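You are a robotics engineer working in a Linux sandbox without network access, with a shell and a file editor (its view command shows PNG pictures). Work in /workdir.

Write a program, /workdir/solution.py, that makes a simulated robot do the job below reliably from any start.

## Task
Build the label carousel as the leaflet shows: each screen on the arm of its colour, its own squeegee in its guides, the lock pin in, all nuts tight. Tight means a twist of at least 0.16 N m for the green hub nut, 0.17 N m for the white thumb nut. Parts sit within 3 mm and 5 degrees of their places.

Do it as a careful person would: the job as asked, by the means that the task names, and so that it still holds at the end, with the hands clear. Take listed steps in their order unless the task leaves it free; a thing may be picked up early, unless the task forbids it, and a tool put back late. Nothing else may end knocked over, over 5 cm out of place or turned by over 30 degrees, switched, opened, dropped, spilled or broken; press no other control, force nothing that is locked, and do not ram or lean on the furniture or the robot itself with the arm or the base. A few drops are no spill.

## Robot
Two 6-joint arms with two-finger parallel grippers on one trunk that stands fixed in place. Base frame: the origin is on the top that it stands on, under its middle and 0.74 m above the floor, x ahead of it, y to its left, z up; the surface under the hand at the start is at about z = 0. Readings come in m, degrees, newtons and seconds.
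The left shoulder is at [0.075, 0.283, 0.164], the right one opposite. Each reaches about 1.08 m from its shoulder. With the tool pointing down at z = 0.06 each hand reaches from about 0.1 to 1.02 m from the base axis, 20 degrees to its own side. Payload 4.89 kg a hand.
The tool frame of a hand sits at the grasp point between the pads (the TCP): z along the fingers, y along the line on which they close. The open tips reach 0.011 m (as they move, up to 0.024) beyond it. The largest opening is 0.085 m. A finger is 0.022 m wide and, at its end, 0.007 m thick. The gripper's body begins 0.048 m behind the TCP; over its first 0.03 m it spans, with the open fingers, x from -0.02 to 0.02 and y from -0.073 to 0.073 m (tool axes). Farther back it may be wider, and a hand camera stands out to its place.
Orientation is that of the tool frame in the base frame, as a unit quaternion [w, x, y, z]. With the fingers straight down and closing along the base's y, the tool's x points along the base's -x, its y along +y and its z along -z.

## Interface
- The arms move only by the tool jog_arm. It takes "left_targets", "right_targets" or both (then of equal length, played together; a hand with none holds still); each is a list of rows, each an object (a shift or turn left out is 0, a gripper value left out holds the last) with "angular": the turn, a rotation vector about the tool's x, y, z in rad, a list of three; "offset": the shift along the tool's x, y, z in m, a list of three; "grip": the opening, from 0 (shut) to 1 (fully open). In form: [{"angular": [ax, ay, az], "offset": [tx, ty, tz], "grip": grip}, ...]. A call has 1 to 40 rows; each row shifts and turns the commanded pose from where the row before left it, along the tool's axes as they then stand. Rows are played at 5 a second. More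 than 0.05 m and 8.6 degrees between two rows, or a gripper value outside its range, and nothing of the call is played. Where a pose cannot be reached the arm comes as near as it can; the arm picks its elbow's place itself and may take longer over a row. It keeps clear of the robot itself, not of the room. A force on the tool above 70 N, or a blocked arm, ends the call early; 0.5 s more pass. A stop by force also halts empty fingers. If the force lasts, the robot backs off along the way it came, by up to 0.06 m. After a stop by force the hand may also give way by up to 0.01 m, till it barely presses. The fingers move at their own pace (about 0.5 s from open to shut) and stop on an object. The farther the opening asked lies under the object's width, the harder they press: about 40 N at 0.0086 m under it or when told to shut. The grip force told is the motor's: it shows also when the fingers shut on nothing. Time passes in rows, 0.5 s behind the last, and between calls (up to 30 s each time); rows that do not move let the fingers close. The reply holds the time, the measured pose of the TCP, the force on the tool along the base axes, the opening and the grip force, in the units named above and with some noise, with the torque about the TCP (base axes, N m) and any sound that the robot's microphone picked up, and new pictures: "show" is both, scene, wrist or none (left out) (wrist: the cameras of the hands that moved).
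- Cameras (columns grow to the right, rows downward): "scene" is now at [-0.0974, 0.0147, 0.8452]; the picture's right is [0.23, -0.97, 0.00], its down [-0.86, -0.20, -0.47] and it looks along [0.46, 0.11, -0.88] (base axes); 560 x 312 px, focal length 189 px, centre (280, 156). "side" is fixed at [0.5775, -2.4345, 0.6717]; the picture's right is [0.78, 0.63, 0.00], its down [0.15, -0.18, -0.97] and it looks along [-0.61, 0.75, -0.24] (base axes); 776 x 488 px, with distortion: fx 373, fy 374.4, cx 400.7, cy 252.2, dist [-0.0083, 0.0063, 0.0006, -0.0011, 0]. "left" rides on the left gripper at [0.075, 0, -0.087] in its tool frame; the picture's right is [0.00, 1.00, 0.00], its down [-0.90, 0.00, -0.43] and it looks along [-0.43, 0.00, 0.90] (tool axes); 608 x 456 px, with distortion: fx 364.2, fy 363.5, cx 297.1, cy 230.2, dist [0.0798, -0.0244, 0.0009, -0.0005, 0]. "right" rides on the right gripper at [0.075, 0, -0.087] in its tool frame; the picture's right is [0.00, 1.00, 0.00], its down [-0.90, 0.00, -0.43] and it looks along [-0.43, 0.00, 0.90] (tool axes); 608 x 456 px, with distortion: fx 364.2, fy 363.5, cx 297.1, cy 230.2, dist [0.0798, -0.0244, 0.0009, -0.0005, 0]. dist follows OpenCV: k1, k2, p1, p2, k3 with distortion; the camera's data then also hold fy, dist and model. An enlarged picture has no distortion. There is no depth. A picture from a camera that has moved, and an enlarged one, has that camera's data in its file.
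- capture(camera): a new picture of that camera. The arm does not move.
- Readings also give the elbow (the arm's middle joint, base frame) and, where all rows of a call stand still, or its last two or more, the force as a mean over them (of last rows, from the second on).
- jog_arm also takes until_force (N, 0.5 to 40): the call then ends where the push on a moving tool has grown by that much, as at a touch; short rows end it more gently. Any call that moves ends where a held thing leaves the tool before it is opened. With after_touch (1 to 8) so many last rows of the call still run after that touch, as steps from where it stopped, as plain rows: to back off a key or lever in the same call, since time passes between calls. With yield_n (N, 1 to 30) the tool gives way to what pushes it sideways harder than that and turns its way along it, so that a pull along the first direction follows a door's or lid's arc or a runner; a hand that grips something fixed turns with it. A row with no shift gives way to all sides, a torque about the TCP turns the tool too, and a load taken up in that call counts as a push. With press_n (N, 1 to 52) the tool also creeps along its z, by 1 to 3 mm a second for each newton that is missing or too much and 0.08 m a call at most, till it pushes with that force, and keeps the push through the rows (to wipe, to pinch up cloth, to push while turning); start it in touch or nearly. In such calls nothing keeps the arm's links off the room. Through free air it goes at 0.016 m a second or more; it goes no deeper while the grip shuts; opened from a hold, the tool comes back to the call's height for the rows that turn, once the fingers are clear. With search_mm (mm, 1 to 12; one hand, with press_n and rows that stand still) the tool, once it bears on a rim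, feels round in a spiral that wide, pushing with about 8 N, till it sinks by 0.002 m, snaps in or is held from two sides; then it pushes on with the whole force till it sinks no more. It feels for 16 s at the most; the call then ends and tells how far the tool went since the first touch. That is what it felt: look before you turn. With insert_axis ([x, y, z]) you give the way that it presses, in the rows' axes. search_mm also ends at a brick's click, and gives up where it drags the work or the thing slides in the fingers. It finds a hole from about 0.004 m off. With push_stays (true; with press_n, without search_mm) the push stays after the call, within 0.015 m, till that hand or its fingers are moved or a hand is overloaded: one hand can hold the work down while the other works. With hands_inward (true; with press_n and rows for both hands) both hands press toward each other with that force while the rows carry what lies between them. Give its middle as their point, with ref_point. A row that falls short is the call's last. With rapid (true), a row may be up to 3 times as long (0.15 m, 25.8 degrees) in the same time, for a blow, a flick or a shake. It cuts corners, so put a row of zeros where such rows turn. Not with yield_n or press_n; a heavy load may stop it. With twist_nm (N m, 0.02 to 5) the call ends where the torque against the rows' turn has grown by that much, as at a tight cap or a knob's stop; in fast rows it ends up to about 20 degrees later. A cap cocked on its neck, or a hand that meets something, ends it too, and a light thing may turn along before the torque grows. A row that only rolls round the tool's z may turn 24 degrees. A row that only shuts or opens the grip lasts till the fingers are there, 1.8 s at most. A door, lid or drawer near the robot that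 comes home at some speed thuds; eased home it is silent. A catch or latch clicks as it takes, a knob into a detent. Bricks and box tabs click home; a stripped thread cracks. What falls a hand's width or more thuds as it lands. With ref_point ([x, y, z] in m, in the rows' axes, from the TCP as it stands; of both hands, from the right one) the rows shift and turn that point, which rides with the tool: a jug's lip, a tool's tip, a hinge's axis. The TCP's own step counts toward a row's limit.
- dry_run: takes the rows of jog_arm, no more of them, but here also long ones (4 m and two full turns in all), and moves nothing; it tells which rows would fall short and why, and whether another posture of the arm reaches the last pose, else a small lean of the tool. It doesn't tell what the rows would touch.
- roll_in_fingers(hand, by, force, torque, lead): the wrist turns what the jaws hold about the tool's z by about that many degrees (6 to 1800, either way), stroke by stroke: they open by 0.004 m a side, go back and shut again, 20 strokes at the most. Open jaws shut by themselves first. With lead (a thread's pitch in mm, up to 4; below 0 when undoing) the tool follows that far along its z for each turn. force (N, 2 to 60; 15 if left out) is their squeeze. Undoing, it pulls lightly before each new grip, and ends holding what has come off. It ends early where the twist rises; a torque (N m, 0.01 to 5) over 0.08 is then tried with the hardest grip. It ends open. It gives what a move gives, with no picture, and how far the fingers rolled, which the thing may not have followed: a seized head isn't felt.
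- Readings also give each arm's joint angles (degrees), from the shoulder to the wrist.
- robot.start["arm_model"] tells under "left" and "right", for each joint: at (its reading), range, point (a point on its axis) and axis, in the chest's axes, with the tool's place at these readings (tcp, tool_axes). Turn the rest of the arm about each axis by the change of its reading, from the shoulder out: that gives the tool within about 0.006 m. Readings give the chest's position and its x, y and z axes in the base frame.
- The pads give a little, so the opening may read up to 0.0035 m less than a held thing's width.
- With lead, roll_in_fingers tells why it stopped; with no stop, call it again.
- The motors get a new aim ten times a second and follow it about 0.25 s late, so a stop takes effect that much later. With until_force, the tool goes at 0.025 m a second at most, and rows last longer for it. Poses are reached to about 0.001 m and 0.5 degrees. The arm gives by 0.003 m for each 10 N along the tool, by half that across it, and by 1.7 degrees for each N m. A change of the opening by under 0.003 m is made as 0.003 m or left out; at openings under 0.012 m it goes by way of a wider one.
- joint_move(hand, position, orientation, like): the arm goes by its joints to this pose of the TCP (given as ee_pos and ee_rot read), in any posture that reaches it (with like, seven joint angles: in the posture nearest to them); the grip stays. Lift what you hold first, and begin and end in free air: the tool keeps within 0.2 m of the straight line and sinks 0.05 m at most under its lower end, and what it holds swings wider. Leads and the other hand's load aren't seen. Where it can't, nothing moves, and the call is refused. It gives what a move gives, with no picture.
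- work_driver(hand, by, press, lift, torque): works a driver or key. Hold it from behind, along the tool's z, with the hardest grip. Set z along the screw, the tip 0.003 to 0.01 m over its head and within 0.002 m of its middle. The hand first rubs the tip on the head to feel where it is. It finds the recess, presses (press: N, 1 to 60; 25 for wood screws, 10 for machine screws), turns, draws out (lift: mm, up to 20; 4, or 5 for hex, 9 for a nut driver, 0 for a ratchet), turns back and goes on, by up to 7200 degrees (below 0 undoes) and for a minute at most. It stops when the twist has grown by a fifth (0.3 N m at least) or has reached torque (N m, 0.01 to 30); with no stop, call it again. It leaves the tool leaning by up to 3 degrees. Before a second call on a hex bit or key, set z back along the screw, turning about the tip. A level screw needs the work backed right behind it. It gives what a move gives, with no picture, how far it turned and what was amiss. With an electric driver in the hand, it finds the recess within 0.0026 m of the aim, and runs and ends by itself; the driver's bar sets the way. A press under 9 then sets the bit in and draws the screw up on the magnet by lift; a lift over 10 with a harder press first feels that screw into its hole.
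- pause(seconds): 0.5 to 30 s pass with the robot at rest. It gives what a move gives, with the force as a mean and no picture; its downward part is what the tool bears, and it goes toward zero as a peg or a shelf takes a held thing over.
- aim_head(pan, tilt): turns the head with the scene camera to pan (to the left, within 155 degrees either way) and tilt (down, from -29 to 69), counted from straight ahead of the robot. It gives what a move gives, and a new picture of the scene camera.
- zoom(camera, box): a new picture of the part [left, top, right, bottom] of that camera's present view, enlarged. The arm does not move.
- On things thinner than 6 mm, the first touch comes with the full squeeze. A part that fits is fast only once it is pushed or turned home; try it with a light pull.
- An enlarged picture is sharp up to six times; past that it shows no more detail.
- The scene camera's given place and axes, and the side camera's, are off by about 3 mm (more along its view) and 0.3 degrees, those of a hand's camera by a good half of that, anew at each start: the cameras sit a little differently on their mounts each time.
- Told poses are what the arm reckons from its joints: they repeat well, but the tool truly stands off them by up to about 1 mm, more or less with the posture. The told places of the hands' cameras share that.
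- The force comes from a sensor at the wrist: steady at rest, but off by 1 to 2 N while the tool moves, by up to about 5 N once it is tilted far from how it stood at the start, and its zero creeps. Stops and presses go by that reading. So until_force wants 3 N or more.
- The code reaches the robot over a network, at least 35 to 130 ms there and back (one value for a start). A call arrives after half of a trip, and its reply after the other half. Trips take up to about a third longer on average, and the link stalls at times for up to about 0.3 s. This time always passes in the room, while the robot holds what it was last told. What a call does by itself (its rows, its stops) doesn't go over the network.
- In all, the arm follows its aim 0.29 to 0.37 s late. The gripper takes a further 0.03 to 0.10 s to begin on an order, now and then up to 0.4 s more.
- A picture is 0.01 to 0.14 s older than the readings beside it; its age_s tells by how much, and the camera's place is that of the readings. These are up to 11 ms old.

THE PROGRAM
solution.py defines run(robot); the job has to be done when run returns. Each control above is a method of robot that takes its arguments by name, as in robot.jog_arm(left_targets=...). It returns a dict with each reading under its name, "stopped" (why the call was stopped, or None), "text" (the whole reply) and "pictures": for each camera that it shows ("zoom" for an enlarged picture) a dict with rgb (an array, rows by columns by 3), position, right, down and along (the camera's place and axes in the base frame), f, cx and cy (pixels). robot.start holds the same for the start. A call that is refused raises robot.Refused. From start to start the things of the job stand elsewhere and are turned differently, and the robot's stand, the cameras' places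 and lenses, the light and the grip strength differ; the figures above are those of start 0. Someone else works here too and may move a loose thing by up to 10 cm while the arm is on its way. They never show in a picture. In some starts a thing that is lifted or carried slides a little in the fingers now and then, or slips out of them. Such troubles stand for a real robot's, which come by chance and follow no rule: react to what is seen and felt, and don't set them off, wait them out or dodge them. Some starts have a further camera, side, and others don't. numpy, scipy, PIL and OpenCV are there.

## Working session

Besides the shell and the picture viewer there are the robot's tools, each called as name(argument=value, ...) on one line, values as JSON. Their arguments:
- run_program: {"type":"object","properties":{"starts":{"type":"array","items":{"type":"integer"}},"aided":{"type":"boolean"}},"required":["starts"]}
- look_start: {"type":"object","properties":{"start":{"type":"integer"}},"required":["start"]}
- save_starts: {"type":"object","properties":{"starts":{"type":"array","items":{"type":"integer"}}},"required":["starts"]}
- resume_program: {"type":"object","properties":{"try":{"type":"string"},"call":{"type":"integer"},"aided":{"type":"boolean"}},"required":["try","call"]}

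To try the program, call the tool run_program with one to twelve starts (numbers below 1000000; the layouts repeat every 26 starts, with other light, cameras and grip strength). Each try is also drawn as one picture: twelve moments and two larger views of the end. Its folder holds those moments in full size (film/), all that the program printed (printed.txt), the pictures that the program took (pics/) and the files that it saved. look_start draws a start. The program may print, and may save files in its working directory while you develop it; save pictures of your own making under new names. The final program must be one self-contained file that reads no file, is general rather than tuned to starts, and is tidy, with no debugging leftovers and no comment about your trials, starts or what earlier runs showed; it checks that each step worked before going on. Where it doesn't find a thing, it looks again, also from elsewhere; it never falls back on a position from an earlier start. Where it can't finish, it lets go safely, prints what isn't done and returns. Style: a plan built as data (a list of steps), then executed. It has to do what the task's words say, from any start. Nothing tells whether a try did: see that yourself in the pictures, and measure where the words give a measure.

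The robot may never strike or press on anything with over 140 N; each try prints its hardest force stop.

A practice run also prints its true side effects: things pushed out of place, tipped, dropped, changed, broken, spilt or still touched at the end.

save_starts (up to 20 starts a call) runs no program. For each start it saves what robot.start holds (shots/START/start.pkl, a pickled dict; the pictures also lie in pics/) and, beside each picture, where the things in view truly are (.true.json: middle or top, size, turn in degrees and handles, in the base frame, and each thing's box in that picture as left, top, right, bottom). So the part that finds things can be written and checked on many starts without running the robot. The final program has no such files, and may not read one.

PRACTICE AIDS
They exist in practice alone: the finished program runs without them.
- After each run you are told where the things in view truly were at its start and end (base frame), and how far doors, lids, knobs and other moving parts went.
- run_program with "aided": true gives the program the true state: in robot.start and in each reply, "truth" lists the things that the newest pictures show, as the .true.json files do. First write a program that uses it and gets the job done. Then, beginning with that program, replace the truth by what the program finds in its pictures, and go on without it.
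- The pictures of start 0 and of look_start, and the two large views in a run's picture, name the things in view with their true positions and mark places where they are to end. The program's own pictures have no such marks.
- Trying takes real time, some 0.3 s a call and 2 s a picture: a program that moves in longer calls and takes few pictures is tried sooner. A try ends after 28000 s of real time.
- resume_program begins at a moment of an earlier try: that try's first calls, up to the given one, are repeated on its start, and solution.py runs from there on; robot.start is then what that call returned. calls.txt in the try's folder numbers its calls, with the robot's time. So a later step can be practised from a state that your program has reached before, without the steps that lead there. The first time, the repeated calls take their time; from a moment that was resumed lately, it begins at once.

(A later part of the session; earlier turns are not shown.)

```bash
cd /workdir && cat src/35_find.py src/40_hands.py
```

```text
# ---------------------------------------------------------------- finding things

# For each colour: log(red / green), log(blue / green) and log(brightness), then how far each may be off.
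PALETTE = {"white": (0.02, -0.1, 5.2, 0.15, 0.18, 0.5), "metal": (0.02, -0.16, 4.6, 0.15, 0.2, 0.6),
           "slate": (-0.03, -0.04, 4.3, 0.15, 0.22, 0.6), "black": (0.03, -0.1, 3.65, 0.17, 0.22, 0.5),
           "yellow": (0.19, -1.3, 4.55, 0.16, 0.7, 0.5), "red": (0.95, -0.2, 4.1, 0.4, 0.25, 0.5),
           "blue": (-0.37, 0.42, 4.25, 0.25, 0.27, 0.5), "green": (-0.55, -0.5, 4.1, 0.3, 0.3, 0.5),
           "orange": (0.53, -0.8, 4.3, 0.2, 0.5, 0.5), "wood": (0.2, -0.42, 4.7, 0.15, 0.22, 0.5),
           "brass": (0.22, -0.95, 4.3, 0.2, 0.65, 1.0), "dark": (0.2, -0.5, 3.2, 0.6, 0.9, 1.1)}


def tints(samples):
    """The colour of picture samples (..., samples, 3) in the terms of the palette."""
    red, green, blue = np.moveaxis(np.log(np.median(samples, -2) + 8.0), -1, 0)
    return np.stack([red - green, blue - green, (red + green + blue) / 3], -1)


def colour_error(view, shape, pose, others=(), unseen=np.inf):
    """How unlike the shape's colours the picture is, whatever the light; up to 1 is a match."""
    seen, shown = {}, shape.solids if lean_of(pose) < 30 * DEG else shape.bodies  # the marks are on top
    for colour in shape.paint.keys() & {solid.colour for solid in shown}:
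        points = apply(pose, shape.paint[colour])
        points = points[view.sees(points, others)]
        if len(points) > 3:
            seen[colour] = tints(view.sample(view.rgb, view.project(points[None])[0])[0])
    if shape.solids[0].colour not in seen:
        return unseen
    expected = np.array([PALETTE[colour] for colour in seen])
    errors = np.array(list(seen.values())) - expected[:, :3]
    errors[:, 2] -= np.average(errors[:, 2], weights=expected[:, 5] ** -2)
    return float(np.abs(errors / expected[:, 3:]).max())


def hue_errors(view, shape, poses):
    """How unlike the shape's first colour the picture is, for each of many poses."""
    colour = shape.solids[0].colour
    points, expected = shape.paint[colour], np.array(PALETTE[colour])
    points = points[::len(points) // 15 + 1] @ poses[:, :3, :3].transpose(0, 2, 1) + poses[:, None, :3, 3]
    return np.abs((tints(view.sample(view.rgb, view.project(points)[0])) - expected[:3]) / expected[3:])[:, :2].max(1)


def edge_field(view, corner, size, cell, level):
    """The picture laid on a level plane, as edge directions (doubled angles) of about unit strength."""
    plane = np.array([[cell, 0, corner[0]], [0, cell, corner[1]], [0, 0, level], [0, 0, 1]])
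    lens = np.array([[view.f, 0, view.centre[0]], [0, view.f, view.centre[1]], [0, 0, 1]])
    warp = lens @ (inverse(view.pose) @ plane)[:3]
    pixel = (view.eye[2] - level) / view.f
    tone = cv2.GaussianBlur(view.tone, (0, 0), max(0.3, 0.5 * cell / pixel))
    laid = cv2.warpPerspective(tone, warp, size, flags=cv2.INTER_LINEAR | cv2.WARP_INVERSE_MAP,
                               borderValue=(np.nan,) * 3)
    slope = np.nan_to_num(cv2.Sobel(laid, -1, 1, 0, scale=1 / 8) + 1j * cv2.Sobel(laid, -1, 0, 1, scale=1 / 8))
    return ((slope ** 2).sum(-1) / ((np.abs(slope) ** 2).sum(-1) + 0.02 ** 2)).astype(np.complex64)


def candidates(view, shape, rest, low, high, count):
    """The poses between low and high in which the resting shape's outline and colour show best."""
    rows = shape.edges(apply(inverse(rest.pose), 50 * UP))
    points, tangents = apply(rest.pose, rows[:, :3]), rows[:, 3:6] @ rest.pose[:3, :3].T
    keep = np.abs(points[:, 2] - rest.level) < 7.5 * MM
    middle = complex(*apply(rest.pose, shape.middle)[:2])
    places = points[keep, :2] @ [1, 1j] - middle
    normals = -(tangents[keep, :2] @ [1, 1j]) ** 2 * np.sqrt(rows[keep, 6])
    extent = np.abs(places).max()
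    cell = np.clip(extent / 16, 0.9 * MM, 2.6 * MM)
    corner = low - extent
    size = [fft.next_fast_len(int(length / cell) + 2) for length in high - low + 2 * extent]
    spectrum = fft.fft2(edge_field(view, corner, size, cell, rest.level))
    turns = int(2 * np.pi * extent / (1.7 * cell) / rest.symmetry) if rest.symmetry else 1
    peaks = []
    for yaw in np.arange(turns) * 2 * np.pi / turns / max(rest.symmetry, 1):
        turned = places * np.exp(1j * yaw) / cell
        template = np.zeros(size[::-1], np.complex64)
        np.add.at(template, (np.rint(turned.imag).astype(int), np.rint(turned.real).astype(int)),
                  normals * np.exp(2j * yaw) / np.abs(normals).sum())
        scores = np.ascontiguousarray(fft.ifft2(spectrum * fft.fft2(template).conj()).real)
        ys, xs = np.nonzero((scores > 0.2) & (scores == cv2.dilate(scores, np.ones((7, 7)))))
        peaks += [(scores[y, x], complex(*corner) + complex(x, y) * cell, yaw) for y, x in zip(ys, xs)]
    peaks = sorted((peak for peak in peaks if low[0] <= peak[1].real <= high[0] and low[1] <= peak[1].imag <= high[1]),
                   key=lambda peak: -peak[0])[:3000]
    if not peaks:
        return []
    centred = shift(-middle.real, -middle.imag) @ rest.pose
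    poses = np.array([flat(place.real, place.imag, yaw) @ centred for _, place, yaw in peaks])
    best = []
    for i in np.argsort(0.15 * np.maximum(hue_errors(view, shape, poses), 0.8) - [peak[0] for peak in peaks]):
        if len(best) < count and all(abs(peaks[i][1] - peaks[k][1]) > 0.5 * extent
                                     or abs(wrap(peaks[i][2] - peaks[k][2])) > 40 * DEG for k in best):
            best.append(i)
    return poses[best]


# ---------------------------------------------------------------- driving an arm

STRIDE, SWING = 0.04, 7.5 * DEG  # the most that the tool moves and turns in a row


def line(start, goal, stride=STRIDE):
    """Poses, a row apart, on the straight way from start to goal."""
    way, rotation = goal[:3, 3] - start[:3, 3], untwist(inverse(start) @ goal)[3:]
    count = int(max(norm(way) / stride, norm(rotation) / (SWING * min(1.0, stride / (10 * MM))))) + 1
    return [shift(*t * way) @ start @ twist(np.r_[0, 0, 0, t * rotation]) for t in np.arange(1, count + 1) / count]


class Arm:
    """One arm with its hand and its camera."""

    def __init__(self, robot, side):
        self.robot, self.side = robot, side
        self.chain = Chain(robot.start["arm_model"][side], robot.start["chest position"])
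        self.blank = View(robot.start["pictures"][side])
        self.mount = None  # the camera's true pose in its told one, once that is measured
        self.load, self.load_pose = None, None  # the part in the hand, and its pose in the tool's frame
        self.grasp, self.offers = None, 0  # how the load was taken; how often it may still be brought to its seat
        self._read(robot.start)

    def _read(self, reply):
        w, x, y, z = reply[f"{self.side}_ee_rot"]
        self.pose = shift(*reply[f"{self.side}_ee_pos"])
        self.pose[:3, :3] = Rotation.from_quat([x, y, z, w]).as_matrix()
        self.joints = np.delete(reply[f"{self.side}_joint angles"], 2) * DEG
        self.opening = min(reply[f"{self.side}_opening"], FULL_OPENING)
        self.force, self.moment = (np.array(reply[f"{self.side}_{name}"]) for name in ("ft_force", "moment"))
        return reply

    def jog(self, rows, **options):
        """Play rows; tell why they were stopped, if they were."""
        for first in range(0, len(rows), 40):
            reply = self._read(self.robot.jog_arm(**{f"{self.side}_targets": rows[first:first + 40]}, **options))
            if reply["stopped"]:
                return reply["stopped"]
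        return None

    def rows(self, poses):
        steps = [untwist(inverse(a) @ b).tolist() for a, b in zip([self.pose, *poses], poses)]
        return [{"offset": step[:3], "angular": step[3:]} for step in steps]

    def follow(self, poses, **options):
        """Move through poses and come to rest."""
        return self.jog(self.rows(poses) + [{}, {}], **options)

    def accepts(self, poses):
        """Ask the robot whether it can follow poses, and remember where it cannot."""
        poses = poses[::-(len(poses) // 40 + 1)][::-1]
        try:
            text = self.robot.dry_run(**{f"{self.side}_targets": self.rows(poses)})["text"]
        except self.robot.Refused:  # too long a way to be asked about
            return True
        short = re.search(r"fall short: row (\d+(, \d+)*)", text)
        if short:
            self.chain.refused += [*self.chain.solve([poses[int(row) - 1] for row in short[1].split(", ")[:6]])]
        return not short

    def reach(self, poses, **options):
        """Follow poses through free air, and make sure of having arrived."""
        stopped = self.follow(poses, **options)
        if not stopped and 3 * MM < norm(self.pose[:3, 3] - poses[-1][:3, 3]) < 20 * MM:  # it had been bearing a load
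            stopped = self.follow(line(self.pose, poses[-1]))
        miss = untwist(inverse(self.pose) @ poses[-1])
        if stopped or norm(miss[:3]) > 6 * MM or norm(miss[3:]) > 3 * DEG:
            self.chain.refused += [] if stopped else [*self.chain.solve(poses[-1])]
            raise Trouble(f"the {self.side} arm did not get where it was sent ({stopped or 'out of reach'})")

    def glide(self, goal, stride=STRIDE):
        self.reach(line(self.pose, goal, stride))

    def settle(self, goal, stride=15 * MM):
        """Glide to a pose and make up for what is left over."""
        self.glide(goal, stride)
        if norm(self.pose[:3, 3] - goal[:3, 3]) > 0.45 * MM:
            self.glide(goal)

    def feel(self, goal, stride, force):
        """Go toward a pose until something pushes back; tell whether it did."""
        if not self.accepts(line(self.pose, goal, 3 * stride)):
            self.offers = 0
            raise Trouble(f"the {self.side} arm would meet the robot")
        return self.follow(line(self.pose, goal, stride), until_force=force) is not None

    def press(self, force, rows, **options):
        """Push straight down for so many rows."""
        self.jog([{}] * rows, press_n=force, insert_axis=(-UP @ self.pose[:3, :3]).tolist(), **options)

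    def grip(self, opening):
        self.jog([{"grip": float(np.clip(opening / FULL_OPENING, 0, 1))}])

    def rest(self, seconds=0.5):
        self._read(self.robot.pause(seconds=seconds))

    def spin(self, angle, pitch=0.0, **options):
        """Turn the hand about its axis, along a thread of the given pitch."""
        count = int(abs(angle) / (23 * DEG)) + 1
        row = {"angular": [0, 0, angle / count], "offset": [0, 0, pitch * angle / count / (2 * np.pi)]}
        return self.jog([row] * count + [{}], **options)

    def roll(self, angle, **options):
        return self._read(self.robot.roll_in_fingers(hand=self.side, by=angle, **options))

    def sweep(self, postures):
        """Tool poses, a row apart, along straight moves of the joints; they pause at each corner."""
        poses = []
        for a, b in zip(postures, postures[1:]):
            tools = self.chain.forward(np.linspace(a, b, 400))[1]
            changes = np.diff(tools[:, :3], axis=0)
            shifts, turns = norm(changes[..., 3]), norm(norm(changes[..., :3]))
            progress = np.cumsum(np.maximum(shifts / STRIDE, turns / np.sqrt(2) / SWING))
            marks = np.linspace(0, progress[-1], int(progress[-1]) + 2)[1:-1]
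            poses += [*tools[np.searchsorted(progress, marks)], tools[-1], tools[-1]]
        return poses

    def foresee(self, pose):
        """A view without a picture, as the camera would have it with the tool at this pose."""
        view = copy(self.blank)
        view.pose, view.blockers = pose @ CAMERA, [(finger_shape(self.opening), pose)]
        if self.load:
            view.blockers.append((self.load.shape, pose @ self.load_pose))
        return view

    def look(self, points=None):
        """A picture from the hand's camera: all of it, or enlarged round the given points."""
        size = self.blank.size
        low, high = np.zeros(2), size
        if points is not None:
            pixels = self.foresee(self.pose).project(points)[0]
            low, high = np.clip(pixels.min(0) - 12, 0, size), np.clip(pixels.max(0) + 12, 0, size)
            span = size * max(((high - low) / size).max(), 1 / 5)
            low = np.clip((low + high - span) / 2, 0, size - span)
            high = low + span
        reply = self.robot.zoom(camera=self.side, box=[int(edge) for edge in (*low, *high)])
        view = View(reply["pictures"]["zoom"], np.eye(4) if self.mount is None else self.mount)
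        view.blockers = [(finger_shape(self.opening), self.pose)]
        return view
```

```bash
cd /workdir && cat src/50_scene.py
```

```text
# ---------------------------------------------------------------- the work place: moving in it, searching it

BERTH = 10 * MM
LEDGES = (0.0, 30 * MM, 65 * MM)  # the heights about which a fallen part is searched for
TUMBLED = np.array([10 * MM, 10 * MM, 10 * MM, 5 * DEG, 5 * DEG, 15 * DEG])  # how far such a part's pose may be off
LEANING = np.array([10 * MM, 10 * MM, MM, 0.2 * DEG, 0.2 * DEG, 1.5 * DEG])  # how far the leaflet's page may be off


@dataclass(eq=False)
class Part:
    name: str
    pose: np.ndarray
    step: tuple = None  # the step that has put it on the carousel

    @property
    def shape(self):
        return KINDS[self.name].shape

    @property
    def rest(self):
        return max(KINDS[self.name].rests, key=lambda rest: rest.pose[2, :3] @ self.pose[2, :3])

    @property
    def racked(self):
        return self.rest is KINDS[self.name].rests[0] and "squeegee" in self.name

    @property
    def perched(self):
        """Whether the part seems to lie or lean on something."""
        return np.abs(apply(self.pose - self.rest.pose, self.shape.corners)[:, 2]).max() > 2.5 * MM

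    @property
    def middle(self):
        return apply(self.pose, self.shape.middle)

    @property
    def outline(self):
        return apply(self.pose, self.shape.surround)

    @property
    def skin(self):
        return apply(self.pose, self.shape.skin(5 * MM))


def aimed(point, distance, heading, lean):
    """The tool's pose in which its camera looks at a point."""
    tool = flat(0, 0, heading) @ POINTING_DOWN @ turn("y", lean)
    return shift(*point - apply(tool @ CAMERA, distance * UP)) @ tool


def around(point, radius):
    """The corners of a flat box round a point."""
    return point + radius * np.array(list(itertools.product((-1, 1), (-1, 1), (-0.3, 0.3))))


def distances(things, points):
    """How far each point is from the nearest of some (shape, pose) things."""
    return np.min([shape.distance(apply(inverse(pose), points)) for shape, pose in things], axis=0)


def ranked(entries):
    """The things of (merit, thing) entries, the best first."""
    return [thing for _, thing in sorted(entries, key=lambda entry: -entry[0])]


def overlap(one, another):
    """Whether two parts would be in each other."""
    return any((distances([(a.shape, a.pose)], apply(b.pose, b.shape.centres)) < 2 * MM).any()
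               for a, b in ((one, another), (another, one)))


def rivals(view, one, another):
    """Whether two parts of one colour and about one size would show in the same place of a picture."""
    sights = unit(np.array([one.middle, another.middle]) - view.eye) * norm(one.middle - view.eye)
    return (one.shape.solids[0].colour == another.shape.solids[0].colour
            and 0.7 < one.shape.radius / another.shape.radius < 1.4
            and norm(sights[0] - sights[1]) < 0.7 * one.shape.radius)


def wrong_way_up(view, pose, others):
    """Whether a screen's mesh belies its pose: only the upper side shows a stencil."""
    points = apply(pose, STENCIL)
    points = points[view.sees(points, others)]
    if abs(pose[2, 2]) < 0.7 or len(points) < 0.6 * len(STENCIL):
        return False
    tones = view.sample(view.tone, view.project(points[None])[0])[0]
    return (np.percentile(norm(tones - np.median(tones, 0)), 92) > 0.17) != (pose[2, 2] > 0)


def convincing(view, shape, found, others=(), expected=False):
    """Whether a fit shows that the thing is really there; where it is expected, more of it may be hidden."""
    if shape in SCREENS and wrong_way_up(view, found.pose, others):
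        return False
    error = colour_error(view, shape, found.pose, others, 0.0 if expected else np.inf)
    if shape.in_profile(apply(inverse(found.pose), view.eye)):  # faint, and much like any straight edges
        return expected and found.score > 0.45 and found.share > 0.35 and error < 1.1
    score = 0.55 if shape is BASE.shape else 0.68  # the base's grey edges are faint
    share = 0.45 if shape.radius < 0.06 else 0.3  # chance agrees sooner with a small outline
    return found.score > score and found.count > 25 and (expected or found.share > share) and error < 1.7


def page_contrast(view, pose):
    """How much lighter the picture is inside the page's near side than outside it."""
    inside, outside = (apply(pose, [[(x, PAGE.low[1] + y, 0) for x in np.arange(0.01, 0.12, 0.005) for y in offsets]])
                       for offsets in ((0.005, 0.01, 0.015), (-0.005, -0.015, -0.025)))
    return np.subtract(*(np.median(view.sample(view.tone, view.project(strip)[0])) for strip in (inside, outside)))


class Scene:
    """What is known of the work place, and the two arms in it."""

    def __init__(self, robot, wanted):
        self.arms = [Arm(robot, "right"), Arm(robot, "left")]
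        self.wanted, self.parts, self.room = wanted, [], None
        self.leaflets = [LEAFLET_STAND @ shift(-0.01, y) for y in (-0.08, 0.08)]  # until it has been seen
        self.adrift = False  # whether the carousel has been lost sight of
        self.last_seen = None  # where the part that went missing last was
        self.fallen = set()  # the names of parts that may lie anyhow
        self.unseen = Counter()  # the parts that the last search did not turn up
        self.mirages = []  # where the present search has followed a hunch
        self.failures, self.random = 0, np.random.default_rng(0)

    def whims(self, count):
        """Random costs that grow as tries at a step keep failing, so that other ways get their turn."""
        return self.random.random(count) * 0.3 * np.clip(self.failures - 1, 0, 4)

    # ---- getting about

    @property
    def clutter(self):
        """The height to keep above, which is more while it is not known where the base's spindle is."""
        return CLUTTER, shift(z=0.085 if self.adrift or "base" in self.missing() else 0.0)

    def surroundings(self):
        """The large things, whose places are known only roughly."""
        large = [(shape, np.eye(4)) for shape in ROBOT_FRAME]
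        if self.room is not None:
            large += [(WALLS, self.room)] + [(LEAFLET, self.room @ at) for at in (*self.leaflets, OTHER_LEAFLET)]
        return large

    def fixtures(self):
        return [] if self.room is None else [(shape, self.room) for shape in FIXTURES]

    def things(self, *without):
        """The fixtures and the parts that are in no hand."""
        without += tuple(arm.load for arm in self.arms)
        return self.fixtures() + [(part.shape, part.pose) for part in self.parts if part not in without]

    def other(self, arm):
        return self.arms[1 - self.arms.index(arm)]

    def space(self, arm, obstacles, opening=None):
        """The arm's space as things stand or, given an opening, with an empty hand and the other arm parked."""
        other = self.other(arm)
        links, tools = other.chain.forward(other.joints if opening is None else PARKING[other.side])
        ends = np.concatenate([links[0], apply(tools[0], [[[0, 0, -0.13], [0, 0, -0.04]]])])
        hand = hand_balls(arm.opening if opening is None else opening)
        if arm.load and opening is None:
            hand = np.vstack([hand, load_balls(arm.load.shape, arm.load_pose)])
        return Space(arm.chain, hand, self.surroundings() + obstacles, (ends, np.r_[LINK_RADII, 0.11]))

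    @staticmethod
    def parked(arm):
        return np.abs(arm.joints - PARKING[arm.side]).max() < 5 * DEG

    def park(self, arm):
        if not self.parked(arm):
            self._travel(arm, arm.chain.forward(PARKING[arm.side])[1][0])

    def use(self, arm):
        """Get the other arm out of this one's way."""
        if self.room is not None:
            self.park(self.other(arm))

    def travel(self, arm, goal):
        self.use(arm)
        self._travel(arm, goal)

    def spread(self, arm, opening):
        """Open or shut an empty hand, after getting it to where there is room for that."""
        self.use(arm)
        if opening > arm.opening + 3 * MM:
            near = self.space(arm, self.things() + [(TABLE, np.eye(4))])
            far = self.space(arm, self.things() + [self.clutter], opening)
            for pose in self._clear_of(arm.pose, near, far):
                arm.glide(pose)
                break
            else:
                self.park(arm)
        arm.grip(opening)

    def _travel(self, arm, goal):
        """Rise clear of things, cross to above the goal and come down to it; in tight places, creep and feel."""
        near, far = (self.space(arm, self.things() + [floor]) for floor in ((TABLE, np.eye(4)), self.clutter))
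        for _ in range(6):
            poses, options = self._open_way(arm, goal, near, far), {}
            if not poses:
                poses, options = self._narrow_way(arm, goal, near), {"until_force": 15}
            if not poses:
                break
            if arm.accepts(poses):
                return arm.reach(poses, **options)
        raise Trouble(f"the {arm.side} arm finds no free way")

    def _open_way(self, arm, goal, near, far):
        ends = zip(self._clear_of(arm.pose, near, far), self._clear_of(goal, near, far))
        for risen, above in itertools.islice(ends, 1):
            postures = Roadmap(far, BERTH).path(*arm.chain.solve([risen, above]))
            if postures:
                return line(arm.pose, risen) + [risen] + arm.sweep(postures) + line(above, goal, STRIDE / 2)
        return []

    @staticmethod
    def _narrow_way(arm, goal, near):
        ends = arm.chain.solve([arm.pose, goal])
        here, there = near.clearance(ends)
        postures = there > -MM and Roadmap(near, 0.0, min(here, there, 3 * MM) - MM).path(*ends)
        return arm.sweep(postures) if postures else []

    @staticmethod
    def _clear_of(pose, near, far):
        """Poses, straight from the given one and the nearest first, that keep a berth from everything."""
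        ways = [UP, -pose[:3, 2]] + [unit(np.array([x, y, z])) for z in (2, 0.5, -0.5)
                                     for x, y in itertools.product((-1, 0, 1), repeat=2) if x or y]
        least = max(-PLENTY, min(0.0, near.clearance(near.chain.solve(pose))[0]) - 0.5 * MM)
        for distance in np.arange(0, 0.2, 0.012):
            ends = np.array([shift(*distance * way) @ pose for way in ways])
            ends = ends[far.clearance(far.chain.solve(ends), BERTH) > 0]
            yield from ends[near.clear_lines(pose, ends, int(distance / (8 * MM)) + 1, least)]

    # ---- getting to know the room and the cameras

    def find_room(self):
        """Find the squeegee rack, which tells where the bench's walls and fixtures are."""
        arm = self.arms[0]
        for x, y, heading in ((0.45, 0.0, 0), (0.45, 0.1, -70), (0.4, -0.1, 70), (0.35, 0.05, 0), (0.5, -0.1, 0)):
            self.travel(arm, flat(x, y, heading * DEG, 0.42) @ POINTING_DOWN @ turn("y", 15 * DEG))
            view = arm.look()
            for frame in candidates(view, RACK.shape, RACK.rests[0], np.array([0.2, -0.4]), np.array([0.8, 0.5]), 8):
                found = fit([view], RACK.shape, frame)
                if found.score > 0.6 and colour_error(view, RACK.shape, found.pose) < 1.3:
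                    self.room = flat(*found.pose[:2, 3], yaw_of(found.pose))
                    return
        raise Trouble("the squeegee rack is not to be seen")

    def calibrate(self, arm):
        """Measure how the camera sits on the hand, by turning the hand over the rack."""
        space, views = self.space(arm, self.things(), FULL_OPENING), []
        self.use(arm)
        for y, z, heading in ((0, 0.26, -90), (0, 0.17, 0), (0.06, 0.26, 0), (0, 0.26, 90), (0, 0.17, 180),
                              (0, 0.17, -90), (0, 0.17, 90)):
            pose = self.room @ flat(0, y, heading * DEG, z) @ POINTING_DOWN
            if len(views) < 5 and space.clearance(arm.chain.solve(pose), BERTH)[0] > 0:
                self.travel(arm, pose)
                views.append(arm.look(apply(self.room, RACK.shape.corners)))
        mount, found = calibrate(views, RACK.shape, self.room)
        if len(views) < 3 or found.score < 0.72:
            raise Trouble(f"the {arm.side} camera cannot be checked on the rack")
        arm.mount = mount
        if not self.parts:
            self.room = flat(*found.pose[:2, 3], yaw_of(found.pose))
            self.parts = [Part(f"{solid.colour} squeegee", self.room @ shift(solid.centre[0], 0, 6 * MM))
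                          for solid in RACK.shape.solids]

    def overlook(self, poses, points=None):
        """Views from those of the poses that an arm can get to."""
        for pose in poses:
            for arm in sorted(self.arms, key=self.parked)[:1 if any(arm.load for arm in self.arms) else 2]:
                if self.space(arm, self.things() + [self.clutter]).clearance(arm.chain.solve(pose), BERTH)[0] > 0:
                    self.travel(arm, pose)
                    yield arm.look(points)
                    break

    def find_leaflet(self):
        """The leaflet stands loose: measure where, by the near corner of its pale page."""
        stands = [self.room @ LEAFLET_STAND @ shift(y=y) for y in np.arange(-0.1, 0.101, 0.0125)]
        for view in self.overlook(self.room @ flat(-0.03, y, heading * DEG, 0.42) @ POINTING_DOWN @ turn("y", 15 * DEG)
                                  for y, heading in ((0.07, 0), (0.0, 0), (0.14, 0), (0.07, 60), (0.07, -60))):
            fits = [fit([view], PAGE, stand @ PAGE_SLOPE, 12 * MM, LEANING, stand) for stand in stands]
            found = max(fits, key=lambda found: found.count * page_contrast(view, found.pose))
            if found.score > 0.6 and found.count > 80 and page_contrast(view, found.pose) > 0.05:
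                self.leaflets = [inverse(self.room) @ found.pose @ inverse(PAGE_SLOPE)]
                return

    # ---- finding the parts

    def missing(self):
        return self.wanted - Counter(part.name for part in self.parts)

    def forget(self, part, why):
        """Give up what was known of a part, so that it is searched for again."""
        self.parts.remove(part)
        self.last_seen = part.middle * [1, 1, 0]
        raise Trouble(f"the {part.name} {why}")

    def bench(self, spacing, area=BENCH):
        """Points all over the bench where a part could lie."""
        x, y = (np.arange(low + spacing / 2, high, spacing) for low, high in area)
        points = apply(self.room, list(itertools.product(x, y, [8 * MM])))
        return points[distances(self.surroundings(), points) > 0]

    def lookouts(self, cells, distance):
        """Poses from which a camera overlooks the bench, each with its arm and the cells that it sees."""
        poses = np.array([aimed(point, distance, heading * DEG, lean * DEG) for point in self.bench(0.14)
                          for heading in range(-135, 181, 45) for lean in (24, 4)])
        screens = self.surroundings() + [(part.shape, part.pose) for part in self.parts if part.step]
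        for arm in self.arms:
            space = self.space(arm, self.things() + [self.clutter], FULL_OPENING)
            postures = arm.chain.solve(poses)
            free = space.clearance(postures, BERTH) > 15 * MM
            for links, pose in zip(arm.chain.forward(postures[free])[0], poses[free]):
                camera = pose @ CAMERA
                local = apply(inverse(camera), cells)
                across, down = np.abs(local[:, 0]) / local[:, 2], local[:, 1] / local[:, 2]
                seen = (across < 0.68) & (down > -0.5) & ((down < 0.06) | ((across < 0.2) & (down < 0.45)))
                for shape, at in screens:
                    seen[seen] = ~shape.hides(apply(inverse(at), camera[:3, 3]), apply(inverse(at), cells[seen]))
                sights = cells[seen] + np.linspace(0.2, 0.8, 6)[:, None, None] * (camera[:3, 3] - cells[seen])
                gaps = segment_distances(sights, np.concatenate([links[:WRIST], space.other_arm[0]])[None])
                seen[seen] = gaps.min((0, 1)) > 0.075
                yield arm, pose, seen

    def at_hand(self, step):
        return [part for part in self.parts if part.name == step.part and (not part.step or part.step is step)]

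    def survey(self, distance, names):
        """Look over the bench from a distance, until the named parts are found or all of it has been seen."""
        if not self.missing().keys() & names:
            return
        cells = self.bench(0.03)
        interest = np.ones(len(cells))
        if self.last_seen is not None:
            interest = 0.02 + np.exp(-(norm(cells - self.last_seen) / 0.12) ** 2)
        arms, poses, seen = zip(*self.lookouts(cells, distance))
        busy = np.array([not self.parked(arm) for arm in arms])
        while self.missing().keys() & names and (np.array(seen) @ interest).any():
            best = int(np.argmax(np.array(seen) @ interest / (2 - busy + self.whims(len(seen)))))
            arm, busy = arms[best], np.array([arm is arms[best] for arm in arms])
            interest[seen[best]] = 0
            try:
                self.travel(arm, poses[best])
            except Trouble:
                continue
            if arm.opening < FULL_OPENING - 5 * MM:
                arm.grip(FULL_OPENING)
            self.inspect(arm, arm.look(), apply(self.room, [[*corner, 0] for corner in zip(*BENCH)])[:, :2])

    def search(self, step):
        """Look for the missing parts, from other places each time round; the step needs its own."""
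        if not self.at_hand(step) or self.missing() - self.unseen:
            self.mirages = []
            for distance in (0.44, 0.3, 0.37):
                self.survey(distance, self.wanted)
            self.unseen = self.missing()
        if not self.at_hand(step):  # it may have fallen over, or have been taken for another of the small parts
            self.fallen.add(step.part)
            self.parts = [part for part in self.parts if part.step or part.shape.radius > 0.03]
            raise Trouble(f"the {step.part} is not to be seen")

    def borne(self, part, others):
        """Whether a part could stay where it is: on the bench, or lying or leaning on one of the others."""
        return not part.perched or (part.skin[:, 2].min() > -2 * MM and distances(others, part.skin).min() < 5 * MM)

    def locate(self, view, part, others, fitter=best_fit):
        """Fit a loose part as lying plainly on the bench or, if it has fallen and that shows better, anyhow."""
        found = fitter([view], part.shape, part.pose, others=others)
        if part.name in self.fallen:
            freer = fitter([view], part.shape, found.pose, spread=TUMBLED, others=others)
            if freer.score > found.score + (-0.02 if part.perched else 0.05):
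                return freer if self.borne(Part(part.name, freer.pose), self.things(part)) else found
        return found

    def landing(self, view, part):
        """Where a part first meets something when it sinks along the line of sight."""
        sight = (view.eye - part.middle) / (view.eye - part.middle)[2]
        shifts = np.outer(np.arange(90, -1, -1) * MM - (part.pose - part.rest.pose)[2, 3], sight)
        gaps = distances(self.things(), apply(part.pose, part.shape.skin(10 * MM)) + shifts[:-1, None]).min(1)
        return Part(part.name, shift(*shifts[np.append(gaps < 0.5 * MM, True).argmax()]) @ part.pose)

    def sightings(self, view, name, area):
        """Where the outline and colour of a part show in a picture.  One that has fallen may lie on other things."""
        shape, _, rests = KINDS[name]
        for rest, ledge in itertools.product(rests, LEDGES) if name in self.fallen else [(rests[0], 0.0)]:
            for pose in candidates(view, shape, on_ledge(rest, ledge), *area, 14):
                if colour_error(view, shape, pose) < 2.2:
                    if not ledge:
                        yield Part(name, pose)
                    landed = name in self.fallen and self.landing(view, Part(name, pose))
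                    if landed and landed.perched and abs(landed.pose - pose)[2, 3] < 25 * MM:
                        yield landed

    def guesses(self, view, name, area):
        """Where a part may lie by the look of a picture: each guess with its merit."""
        for guess in self.sightings(view, name, area):
            heart = apply(guess.pose, [guess.shape.middle, guess.shape.solids[0].centre]) + 4 * MM * UP
            if distances(self.surroundings() + self.fixtures(), heart).min() > -6 * MM:
                found = self.locate(view, guess, (), fit)
                guess.pose, error = found.pose, colour_error(view, guess.shape, found.pose)
                if found.score > 0.45 and found.share > 0.25 and error < 1.8:
                    yield found.score - 0.2 * error - 0.1 * guess.perched, guess

    def clashes(self, view, guess):
        return [part for part in self.parts if overlap(guess, part) or rivals(view, guess, part)]

    def admits(self, view, guess):
        """Whether a guess is of a missing part, and clashes at most with much smaller loose ones."""
        return guess.name in self.missing() and all(
            not part.step and part.shape.radius < 0.7 * guess.shape.radius for part in self.clashes(view, guess))

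    def prove(self, view, group):
        """Take in the best of some rival guesses that a close view bears out.  Else tell those that it leaves open."""
        proven, hunches = [], []
        for guess in group:
            if guess.perched and any(merit > 0.78 for merit, _ in proven):
                continue
            others = self.things(*self.clashes(view, guess)) + [(shape, np.eye(4)) for shape in ROBOT_FRAME]
            found = self.locate(view, guess, others)
            guess.pose = found.pose
            if self.borne(guess, others) and self.admits(view, guess):
                if convincing(view, guess.shape, found, others):
                    proven.append((found.score - 0.1 * guess.perched, guess))
                elif guess.shape.profile and convincing(view, guess.shape, found, others, expected=True):
                    hunches.append((found.share - 0.2 * guess.perched, guess))
        if not proven:
            return hunches
        best = ranked(proven)[0]
        self.parts = [part for part in self.parts if part not in self.clashes(view, best)] + [best]
        return []

    def look_aslant(self, hunch):
        """Look at a face of what seems to be a nut on its rim; its neck may be on either side."""
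        self.mirages.append(hunch.middle)
        axis = yaw_of(hunch.pose @ inverse(hunch.rest.pose))
        slants = (aimed(hunch.middle, distance, axis + heading * DEG, -15 * DEG)
                  for distance in (0.25, 0.35) for heading in (0, 180, 25, 205, -25, 155))
        for view in itertools.islice(self.overlook(slants, around(hunch.middle, 0.035)), 1):
            self.prove(view, [hunch, Part(hunch.name, hunch.pose @ shift(z=20 * MM) @ turn("x", np.pi))])

    def inspect(self, arm, view, area):
        """Look for the missing parts in a picture, and enlarge what looks like one to be sure."""
        guesses, hunches = ranked(guess for name in self.missing() for guess in self.guesses(view, name, area)), []
        while guesses := [guess for guess in guesses if self.admits(view, guess)]:
            group = [guess for guess in guesses if rivals(view, guesses[0], guess)][:6]
            guesses = [guess for guess in guesses if guess not in group]
            hunches += self.prove(arm.look(np.vstack([guess.outline for guess in group])), group)
        fresh = (hunch for hunch in ranked(hunches) if self.admits(view, hunch)
                 and all(norm(hunch.middle - mirage) > 0.015 for mirage in self.mirages))
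        for hunch in itertools.islice(fresh, 2):
            self.look_aslant(hunch)
```

```bash
cd /workdir && cat src/60_ways.py src/65_carry.py src/90_plan.py
```

```text
# ---------------------------------------------------------------- choosing how to take and set down a part

ABOVE = 0.07  # the hand comes straight down on a part from this height, and leaves the same way
GAP = 4 * MM  # between an opened finger and the part

# The tool's pose in the part's frame, the width, the dislike, and whether the hand comes along its fingers.
Grasp = namedtuple("Grasp", "tool width cost slant", defaults=(0.0, False))
Way = namedtuple("Way", "cost arm part grasp start goal")  # start and goal are poses of the part


def turns(symmetry):
    """The turns about z that leave a thing looking the same."""
    count = symmetry or 24
    return [turn("z", 2 * np.pi * k / count) for k in range(count)]


def grasps(shape, rest):
    """The ways to put the pads on a resting part.  They close level, and the hand may lean across that."""
    for grip in rest.grips:
        width = grip.width * MM
        headings = [grip.heading, grip.heading + 180] if rest.symmetry == 1 or rest.then else [grip.heading]
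        for heading, lean in itertools.product(headings, sorted({*grip.leans, *(-lean for lean in grip.leans)})):
            side = 11 * MM if lean >= 0 else -11 * MM  # the lower corner of the tips
            corner = flat(grip.x * MM, grip.y * MM, heading * DEG, grip.floor * MM) @ shift(side * (1 - abs(lean) / 45))
            tool = (inverse(rest.pose) @ corner @ POINTING_DOWN @ turn("y", lean * DEG)
                    @ shift(side, 0, -tip_reach(width)))
            balls = hand_balls(width + 2 * GAP)
            if (shape.distance(apply(tool, balls[:, :3])) > balls[:, 3] + balls[:, 4]).all():
                yield Grasp(tool, width, grip.cost)


def sets_down(grasp, rest):
    """Whether the hand stays over the bench with the part in a rest."""
    balls = hand_balls(grasp.width + 2 * GAP)
    return (apply(rest.pose @ grasp.tool, balls[:, :3])[:, 2] > balls[:, 3] + balls[:, 4]).all()


def alike(pose, rest):
    """The poses in which a resting part looks as it does in the given one."""
    return [pose @ inverse(rest.pose) @ spin @ rest.pose for spin in turns(rest.symmetry)]


def backed(tool, distance, slant):
    """The tool drawn back from a pose: straight up or, at a slant, along its fingers."""
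    return tool @ shift(z=-distance) if slant else raised(tool, distance)


def sidestep(part):
    """The level shift that brings a part out from under the rim of the robot's foot, where it cannot be lifted."""
    nearest = min((part.skin[:, None, :2] - FEET).reshape(-1, 2), key=norm)
    return shift(*unit(nearest) * max(0.0, FOOT_RADIUS + 2 * MM - norm(nearest)))


def cheapest(ways):
    return min(ways, key=lambda way: way.cost, default=None)


class Planner(Scene):
    """Chooses the arm and the grasp for a part, and a place to lay it down in between."""

    def costs(self, arm, tools, opening, obstacles, slant):
        """How awkward it is to come down to each tool pose; infinite where the hand cannot."""
        costs = np.full(len(tools), np.inf)
        tops = backed(tools, ABOVE, slant)
        free = self.space(arm, obstacles + [(TABLE, np.eye(4))], opening).clear_lines(tools, tops, 4)
        if free.any():
            postures, space = arm.chain.solve(tools[free]), self.space(arm, [], opening)
            room = np.minimum(space.clearance(postures), space.clearance(arm.chain.solve(tops[free])))
            margin = arm.chain.margin(postures)
            lean = np.arccos(np.clip(-tools[free, 2, 2], -1, 1))
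            costs[free] = (np.clip(1 - room / 0.03, 0, 1) ** 2 + 0.5 * np.clip(1 - margin / (25 * DEG), 0, 1) ** 2
                           + (lean / (50 * DEG)) ** 2 + 0.03 * postures[:, 5] ** 2)
        return costs + self.whims(len(costs))

    def table(self, arm, options, poses, obstacles, slant=False):
        """Costs for each grasp (rows) of a part at each pose (columns)."""
        costs = np.full((len(options), len(poses)), np.inf)
        for width in {grasp.width for grasp in options}:
            rows = [row for row, grasp in enumerate(options) if grasp.width == width]
            tools = np.array([pose @ options[row].tool for row in rows for pose in poses])
            costs[rows] = self.costs(arm, tools, width + 2 * GAP, obstacles, slant).reshape(len(rows), -1)
        return costs

    def usable(self, options, poses, obstacles, slant=False):
        """Each arm and grasp that works at one of the poses, with its cost and the best of those poses."""
        return [(costs.min() + grasp.cost, arm, grasp._replace(slant=slant), poses[costs.argmin()])
                for arm in self.arms for grasp, costs in zip(options, self.table(arm, options, poses, obstacles, slant))
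                if np.isfinite(costs.min())]

    def takings(self, part, obstacles):
        """The ways to take a part from where it lies among obstacles; the plainest kind that there is."""
        options, poses = list(grasps(part.shape, part.rest)), alike(part.pose, part.rest)
        aside = sidestep(part)
        points = apply(aside, part.skin)
        if aside[:2, 3].any() and distances(obstacles, points).min() < MM:
            return []
        rises = distances(obstacles, points + np.arange(0.03, 0.13, 0.01)[:, None, None] * UP).min() > 3 * MM
        usual = [grasp for grasp in options if grasp.cost < SPARE]
        leaning = [grasp for grasp in options if (part.pose @ grasp.tool)[2, 2] > -0.9]
        for kind, slant in [(usual, False), (options, False)] * int(rises) + [(leaning, True)]:
            ways = [(cost, arm, grasp, pose) for cost, arm, grasp, pose in self.usable(kind, poses, obstacles, slant)
                    if not aside[:2, 3].any() or self.table(arm, [grasp], [aside @ pose], obstacles, slant) < np.inf]
            if ways:
                return ways
        return []

    def onward(self, begun, poses, obstacles):
        """The costs (rows) of going on with each usable arm and grasp to each pose (columns)."""
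        costs = np.full((len(begun), len(poses)), np.inf)
        for arm in self.arms:
            rows = [row for row, entry in enumerate(begun) if entry[1] is arm]
            costs[rows] = self.table(arm, [begun[row][2] for row in rows], poses, obstacles)
        return costs + np.array([entry[0] for entry in begun]).reshape(-1, 1)

    def direct(self, part, goals, suits):
        """The best way to take a part and bring it to one of the goals, with a grasp that suits."""
        begun = [entry for entry in self.takings(part, self.things(part)) if suits(entry[2])]
        return cheapest(Way(costs.min() + 0.2 * self.parked(arm), arm, part, grasp, start, goals[costs.argmin()])
                        for (_, arm, grasp, start), costs in zip(begun, self.onward(begun, goals, self.things(part)))
                        if np.isfinite(costs.min()))

    def spots(self, shape, rest, obstacles):
        """Places on the mat, the roomiest first, each with the poses in which a part lies free there."""
        heights = np.array([[0, 0, 0], [0, 0, 0.03], [0, 0, 0.06]])[:, None]
        obstacles, points = obstacles + self.surroundings(), self.bench(0.04, MAT)
        room = np.minimum(distances(obstacles, points + heights).min(0), shape.radius + 0.05)
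        centred = shift(*-apply(rest.pose, shape.middle) * [1, 1, 0]) @ rest.pose
        outline = apply(centred, shape.skin(16 * MM))
        for x, y, _ in points[np.argsort(0.1 * norm(points[:, :2] - [0.35, 0.05]) - room)]:
            frames = [flat(x, y) @ spin for spin in turns(0 if rest.symmetry else 1)[::2]]
            poses = [frame @ centred for frame in frames
                     if distances(obstacles, apply(frame, outline) + heights).min() > 15 * MM]
            if poses:
                yield poses

    def detour(self, part, rest, goals, suits, ghosts):
        """The best way to lay a part down in a rest, clear of the ghosts, where it can be taken toward the goals."""
        now, ways = self.things(part), []
        begun = sorted((entry for entry in self.takings(part, now) if sets_down(entry[2], rest)),
                       key=lambda entry: entry[0])[:12]
        options = [grasp for grasp in grasps(part.shape, rest)
                   if (sets_down(grasp, rest.then) if rest.then else suits(grasp))]
        if rest.then:
            ending = [(0.0, arm, grasp) for arm in self.arms for grasp in options]
        else:
            ending = self.usable(options, goals, now)
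        for count, poses in enumerate(self.spots(part.shape, rest, now + ghosts) if begun and ending else []):
            spun = [same for pose in poses for same in alike(pose, rest)[::1 if rest.symmetry else 2]]
            onward = self.onward(ending, spun, now + ghosts).min(0).reshape(len(poses), -1).min(1)
            costs = self.onward(begun, spun, now) + np.repeat(onward, len(spun) // len(poses))
            row, column = np.unravel_index(costs.argmin(), costs.shape)
            if np.isfinite(costs[row, column]):
                ways.append(Way(costs[row, column], begun[row][1], part, *begun[row][2:], spun[column]))
            if len(ways) >= 5 or count >= 60:
                break
        return cheapest(ways)


# ---------------------------------------------------------------- taking parts up and laying them down

# How far a part may be from where it is thought to be, along and about x, y and z.
IN_HAND = np.array([2 * MM, 0.3 * MM, 1 * MM, 0.4 * DEG, 2 * DEG, 1 * DEG])
SLID = np.array([6 * MM, 0.5 * MM, 6 * MM, 1 * DEG, 10 * DEG, 5 * DEG])


class Carrier(Planner):
    """Moves parts about the bench."""

    def outlook(self, arm, pose, part, focus):
        """A pose near the given one from which the camera sees much of a part, most of all round the focus."""
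        back = -unit(pose[:3, 0] * [1, 1, 0])
        poses = [shift(*along * back + across * pose[:3, 1] + up * UP) @ pose for along, across, up in (
            (0, 0, 0), (0.04, 0, 0.01), (0.08, 0, 0.02), (0.12, 0, 0.03), (0.04, 0.07, 0.02), (0.04, -0.07, 0.02),
            (-0.04, 0, 0.03), (0, 0.11, 0.03), (0, -0.11, 0.03))]
        free = self.space(arm, self.things()).clear_lines(pose, poses, 6)
        merits = []
        for other in poses:
            view = arm.foresee(other)
            rows = part.shape.edges(apply(inverse(part.pose), view.eye))
            points = apply(part.pose, rows[:, :3])
            near = rows[:, 6] / (1 + (norm(points - focus) / 0.04) ** 2)
            merits.append(near @ view.sees(points, self.things(part)) / (1 + norm(other[:3, 3] - pose[:3, 3]) / 0.25))
        return poses[int(np.argmax(np.where(free, merits / (1 + self.whims(len(poses))), -1)))]

    def remeasure(self, arm, part):
        """Look closely at a loose part; tell how far it is from where it was thought to be."""
        view, others, before = arm.look(part.outline), self.things(part), part.outline
        found = self.locate(view, part, others)
        if not convincing(view, part.shape, found, others, expected=True):
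            self.forget(part, "is not where it was")
        part.pose = found.pose
        return norm(part.outline - before).max()

    def seize(self, way):
        """Look at a part from close by, come down on it and shut the fingers."""
        arm, part, grasp = way.arm, way.part, way.grasp
        part.pose = way.start
        self.spread(arm, grasp.width + 2 * GAP)
        above = backed(part.pose @ grasp.tool, ABOVE, grasp.slant)
        self.travel(arm, self.outlook(arm, above, part, apply(part.pose @ grasp.tool, 15 * MM * UP)))
        if self.remeasure(arm, part) > 8 * MM:
            raise Trouble(f"the {part.name} has moved")
        tool = part.pose @ grasp.tool
        arm.reach(line(arm.pose, above) + line(above, backed(tool, 30 * MM, grasp.slant)))
        if arm.feel(tool, 5 * MM, 6):
            arm.glide(above)
            self.forget_near(part)
            self.forget(part, "is not free to be taken")
        arm.settle(tool)
        arm.grip(grasp.width - 10 * MM)
        arm.load, arm.load_pose, arm.grasp, arm.offers = part, inverse(arm.pose) @ part.pose, grasp, 0
        self.check_hold(arm)

    def take(self, way):
        self.seize(way)
        arm, aside = way.arm, sidestep(way.part)
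        if aside[:2, 3].any():
            arm.feel(aside @ raised(arm.pose, 2 * MM), 4 * MM, 10)
        arm.glide(backed(arm.pose, ABOVE, way.grasp.slant), 15 * MM)
        self.check_hold(arm)

    def forget_near(self, part):
        """Something is in the way: give up what was known of the part's neighbours on the bench."""
        self.parts = [other for other in self.parts if other is part or other.step or other.racked
                      or norm(other.middle - part.middle) > 0.2]

    def check_hold(self, arm):
        """Make sure that the fingers stand as wide as the load is."""
        if not -4 * MM < arm.opening - arm.grasp.width < 2 * MM:
            part, arm.load = arm.load, None
            part.pose = arm.pose @ arm.load_pose
            if arm.opening > arm.grasp.width:
                arm.grip(arm.opening + 2 * GAP)
            self.fallen.add(part.name)
            self.forget(part, "is not in the fingers")

    def measure_load(self, arm, view):
        """Correct where the load is thought to be in the hand; tell whether the picture shows that."""
        part, pads = arm.load, arm.pose @ shift(z=15 * MM)
        found = fit([view], part.shape, arm.pose @ arm.load_pose, 2.5 * MM, IN_HAND, pads)
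        if found.score < 0.85:
            wider = best_fit([view], part.shape, arm.pose @ arm.load_pose, SLID, pads)
            found = wider if wider.score > found.score + 0.08 else found
        self.note("held", found, arm, view)
        if found.score > 0.5:
            arm.load_pose = inverse(arm.pose) @ found.pose
        view.blockers.append((part.shape, arm.pose @ arm.load_pose))
        return found.score > 0.5

    def let_go(self, arm):
        arm.load.pose = arm.pose @ arm.load_pose
        arm.load = None
        arm.grip(arm.grasp.width + 2 * GAP)
        arm.glide(raised(arm.pose, ABOVE), 20 * MM)

    def lay_down(self, arm, goal):
        """Set the load on the bench."""
        part = arm.load
        self.travel(arm, raised(goal @ inverse(arm.load_pose), 45 * MM))
        self.check_hold(arm)
        self.measure_load(arm, arm.look(apply(arm.pose @ arm.load_pose, part.shape.surround)))
        tool = goal @ inverse(arm.load_pose)
        arm.settle(raised(tool, 30 * MM))
        arm.feel(raised(tool, -3 * MM), 3 * MM, 5)
        self.let_go(arm)
        part.pose = goal
        self.remeasure(arm, part)

    def set_aside(self, part, goals, suits, ghosts):
        """Move a part to where it can be taken to its goal and stays clear of the ghosts; turn it over if need be."""
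        ways = (self.detour(part, rest, goals, suits, ghosts) for rest in (part.rest.then, part.rest) if rest)
        way = next(filter(None, ways), None)
        if way is None:
            self.forget(part, "cannot be reached")
        self.note("way", way)
        self.take(way)
        self.lay_down(way.arm, way.goal)

    def place_for(self, arm, poses, obstacles):
        """The pose, of those given, to which the arm can best bring its load; None if there is none."""
        costs = self.table(arm, [arm.grasp], poses, obstacles)[0]
        return poses[costs.argmin()] if np.isfinite(costs.min()) else None

    def empty_hands(self, ghosts):
        """Lay down whatever is held: on a free spot or, a part that cannot stand there, back where it was."""
        for arm in self.arms:
            if arm.load:
                self.check_hold(arm)
                part, obstacles = arm.load, self.things() + ghosts
                goals = (self.place_for(arm, [same for pose in poses for same in alike(pose, part.rest)], obstacles)
                         for poses in self.spots(part.shape, part.rest, obstacles))
                goal = part.pose if part.racked else next((g for g in goals if g is not None), None)
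                if goal is None:
                    raise Trouble(f"there is no place to lay the {part.name} down")
                self.lay_down(arm, goal)
# ---------------------------------------------------------------- the plan

# The skill, the part, the part that it goes on, its seat in the base's frame, how far above the seat
# it first meets something, how far above the seat it is let go, and a nut's pitch and twist.
Step = namedtuple("Step", "skill part host seat entry short thread", defaults=(None, None, np.eye(4), 0.0, 0.0, None))


def on_arm(colour, x, z):
    return turn("z", COLOURS.index(colour) * np.pi / 2) @ shift(x * MM, 0, z * MM)


PLAN = [
    Step(Job.get_ready),
    Step(Job.set_up, "base"),
    Step(Job.slide_on, "bearing ring", "base", shift(z=46 * MM), 48.5 * MM),
    Step(Job.slide_on, "platen", "base", shift(128 * MM, 0, 46 * MM), 10 * MM),
    Step(Job.slide_on, "rotor", "base", shift(z=54 * MM), 40.5 * MM),
    Step(Job.slide_on, "collar", "rotor", shift(z=74 * MM), 20.5 * MM),
    Step(Job.lock, "lock pin", "rotor", shift(LOCK * MM, LOCK * MM, 62 * MM), 19 * MM, 6 * MM),
    Step(Job.screw_on, "hub nut", "rotor", shift(z=82.5 * MM), 12 * MM, thread=(1.25 * MM, 0.24)),
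    *(Step(Job.slide_on, f"{colour} screen", "rotor", on_arm(colour, 0, 62), 26 * MM) for colour in COLOURS),
    *(Step(Job.screw_on, "thumb nut", f"{colour} screen", on_arm(colour, 60, 78), 10 * MM, thread=(MM, 0.25))
      for colour in COLOURS),
    *(Step(Job.straighten, host=f"{colour} screen") for colour in COLOURS),
    *(Step(Job.slide_on, f"{colour} squeegee", f"{colour} screen", on_arm(colour, 160.5, 64), 26 * MM, MM)
      for colour in COLOURS),
    Step(Job.centre),
]
LAST = Step(Job.withdraw)
TRIES = 12


def describe(step):
    words = [step.skill.__name__.replace("_", " "), step.part, step.host and f"({step.host})"]
    return " ".join(filter(None, words))


def run(robot):
    job = Job(robot, PLAN)
    undone = list(itertools.dropwhile(job.attempt, PLAN))
    if not job.attempt(LAST):
        undone.append(LAST)
    print("Not done: " + "; ".join(map(describe, undone)) if undone else "The carousel is built.")
```

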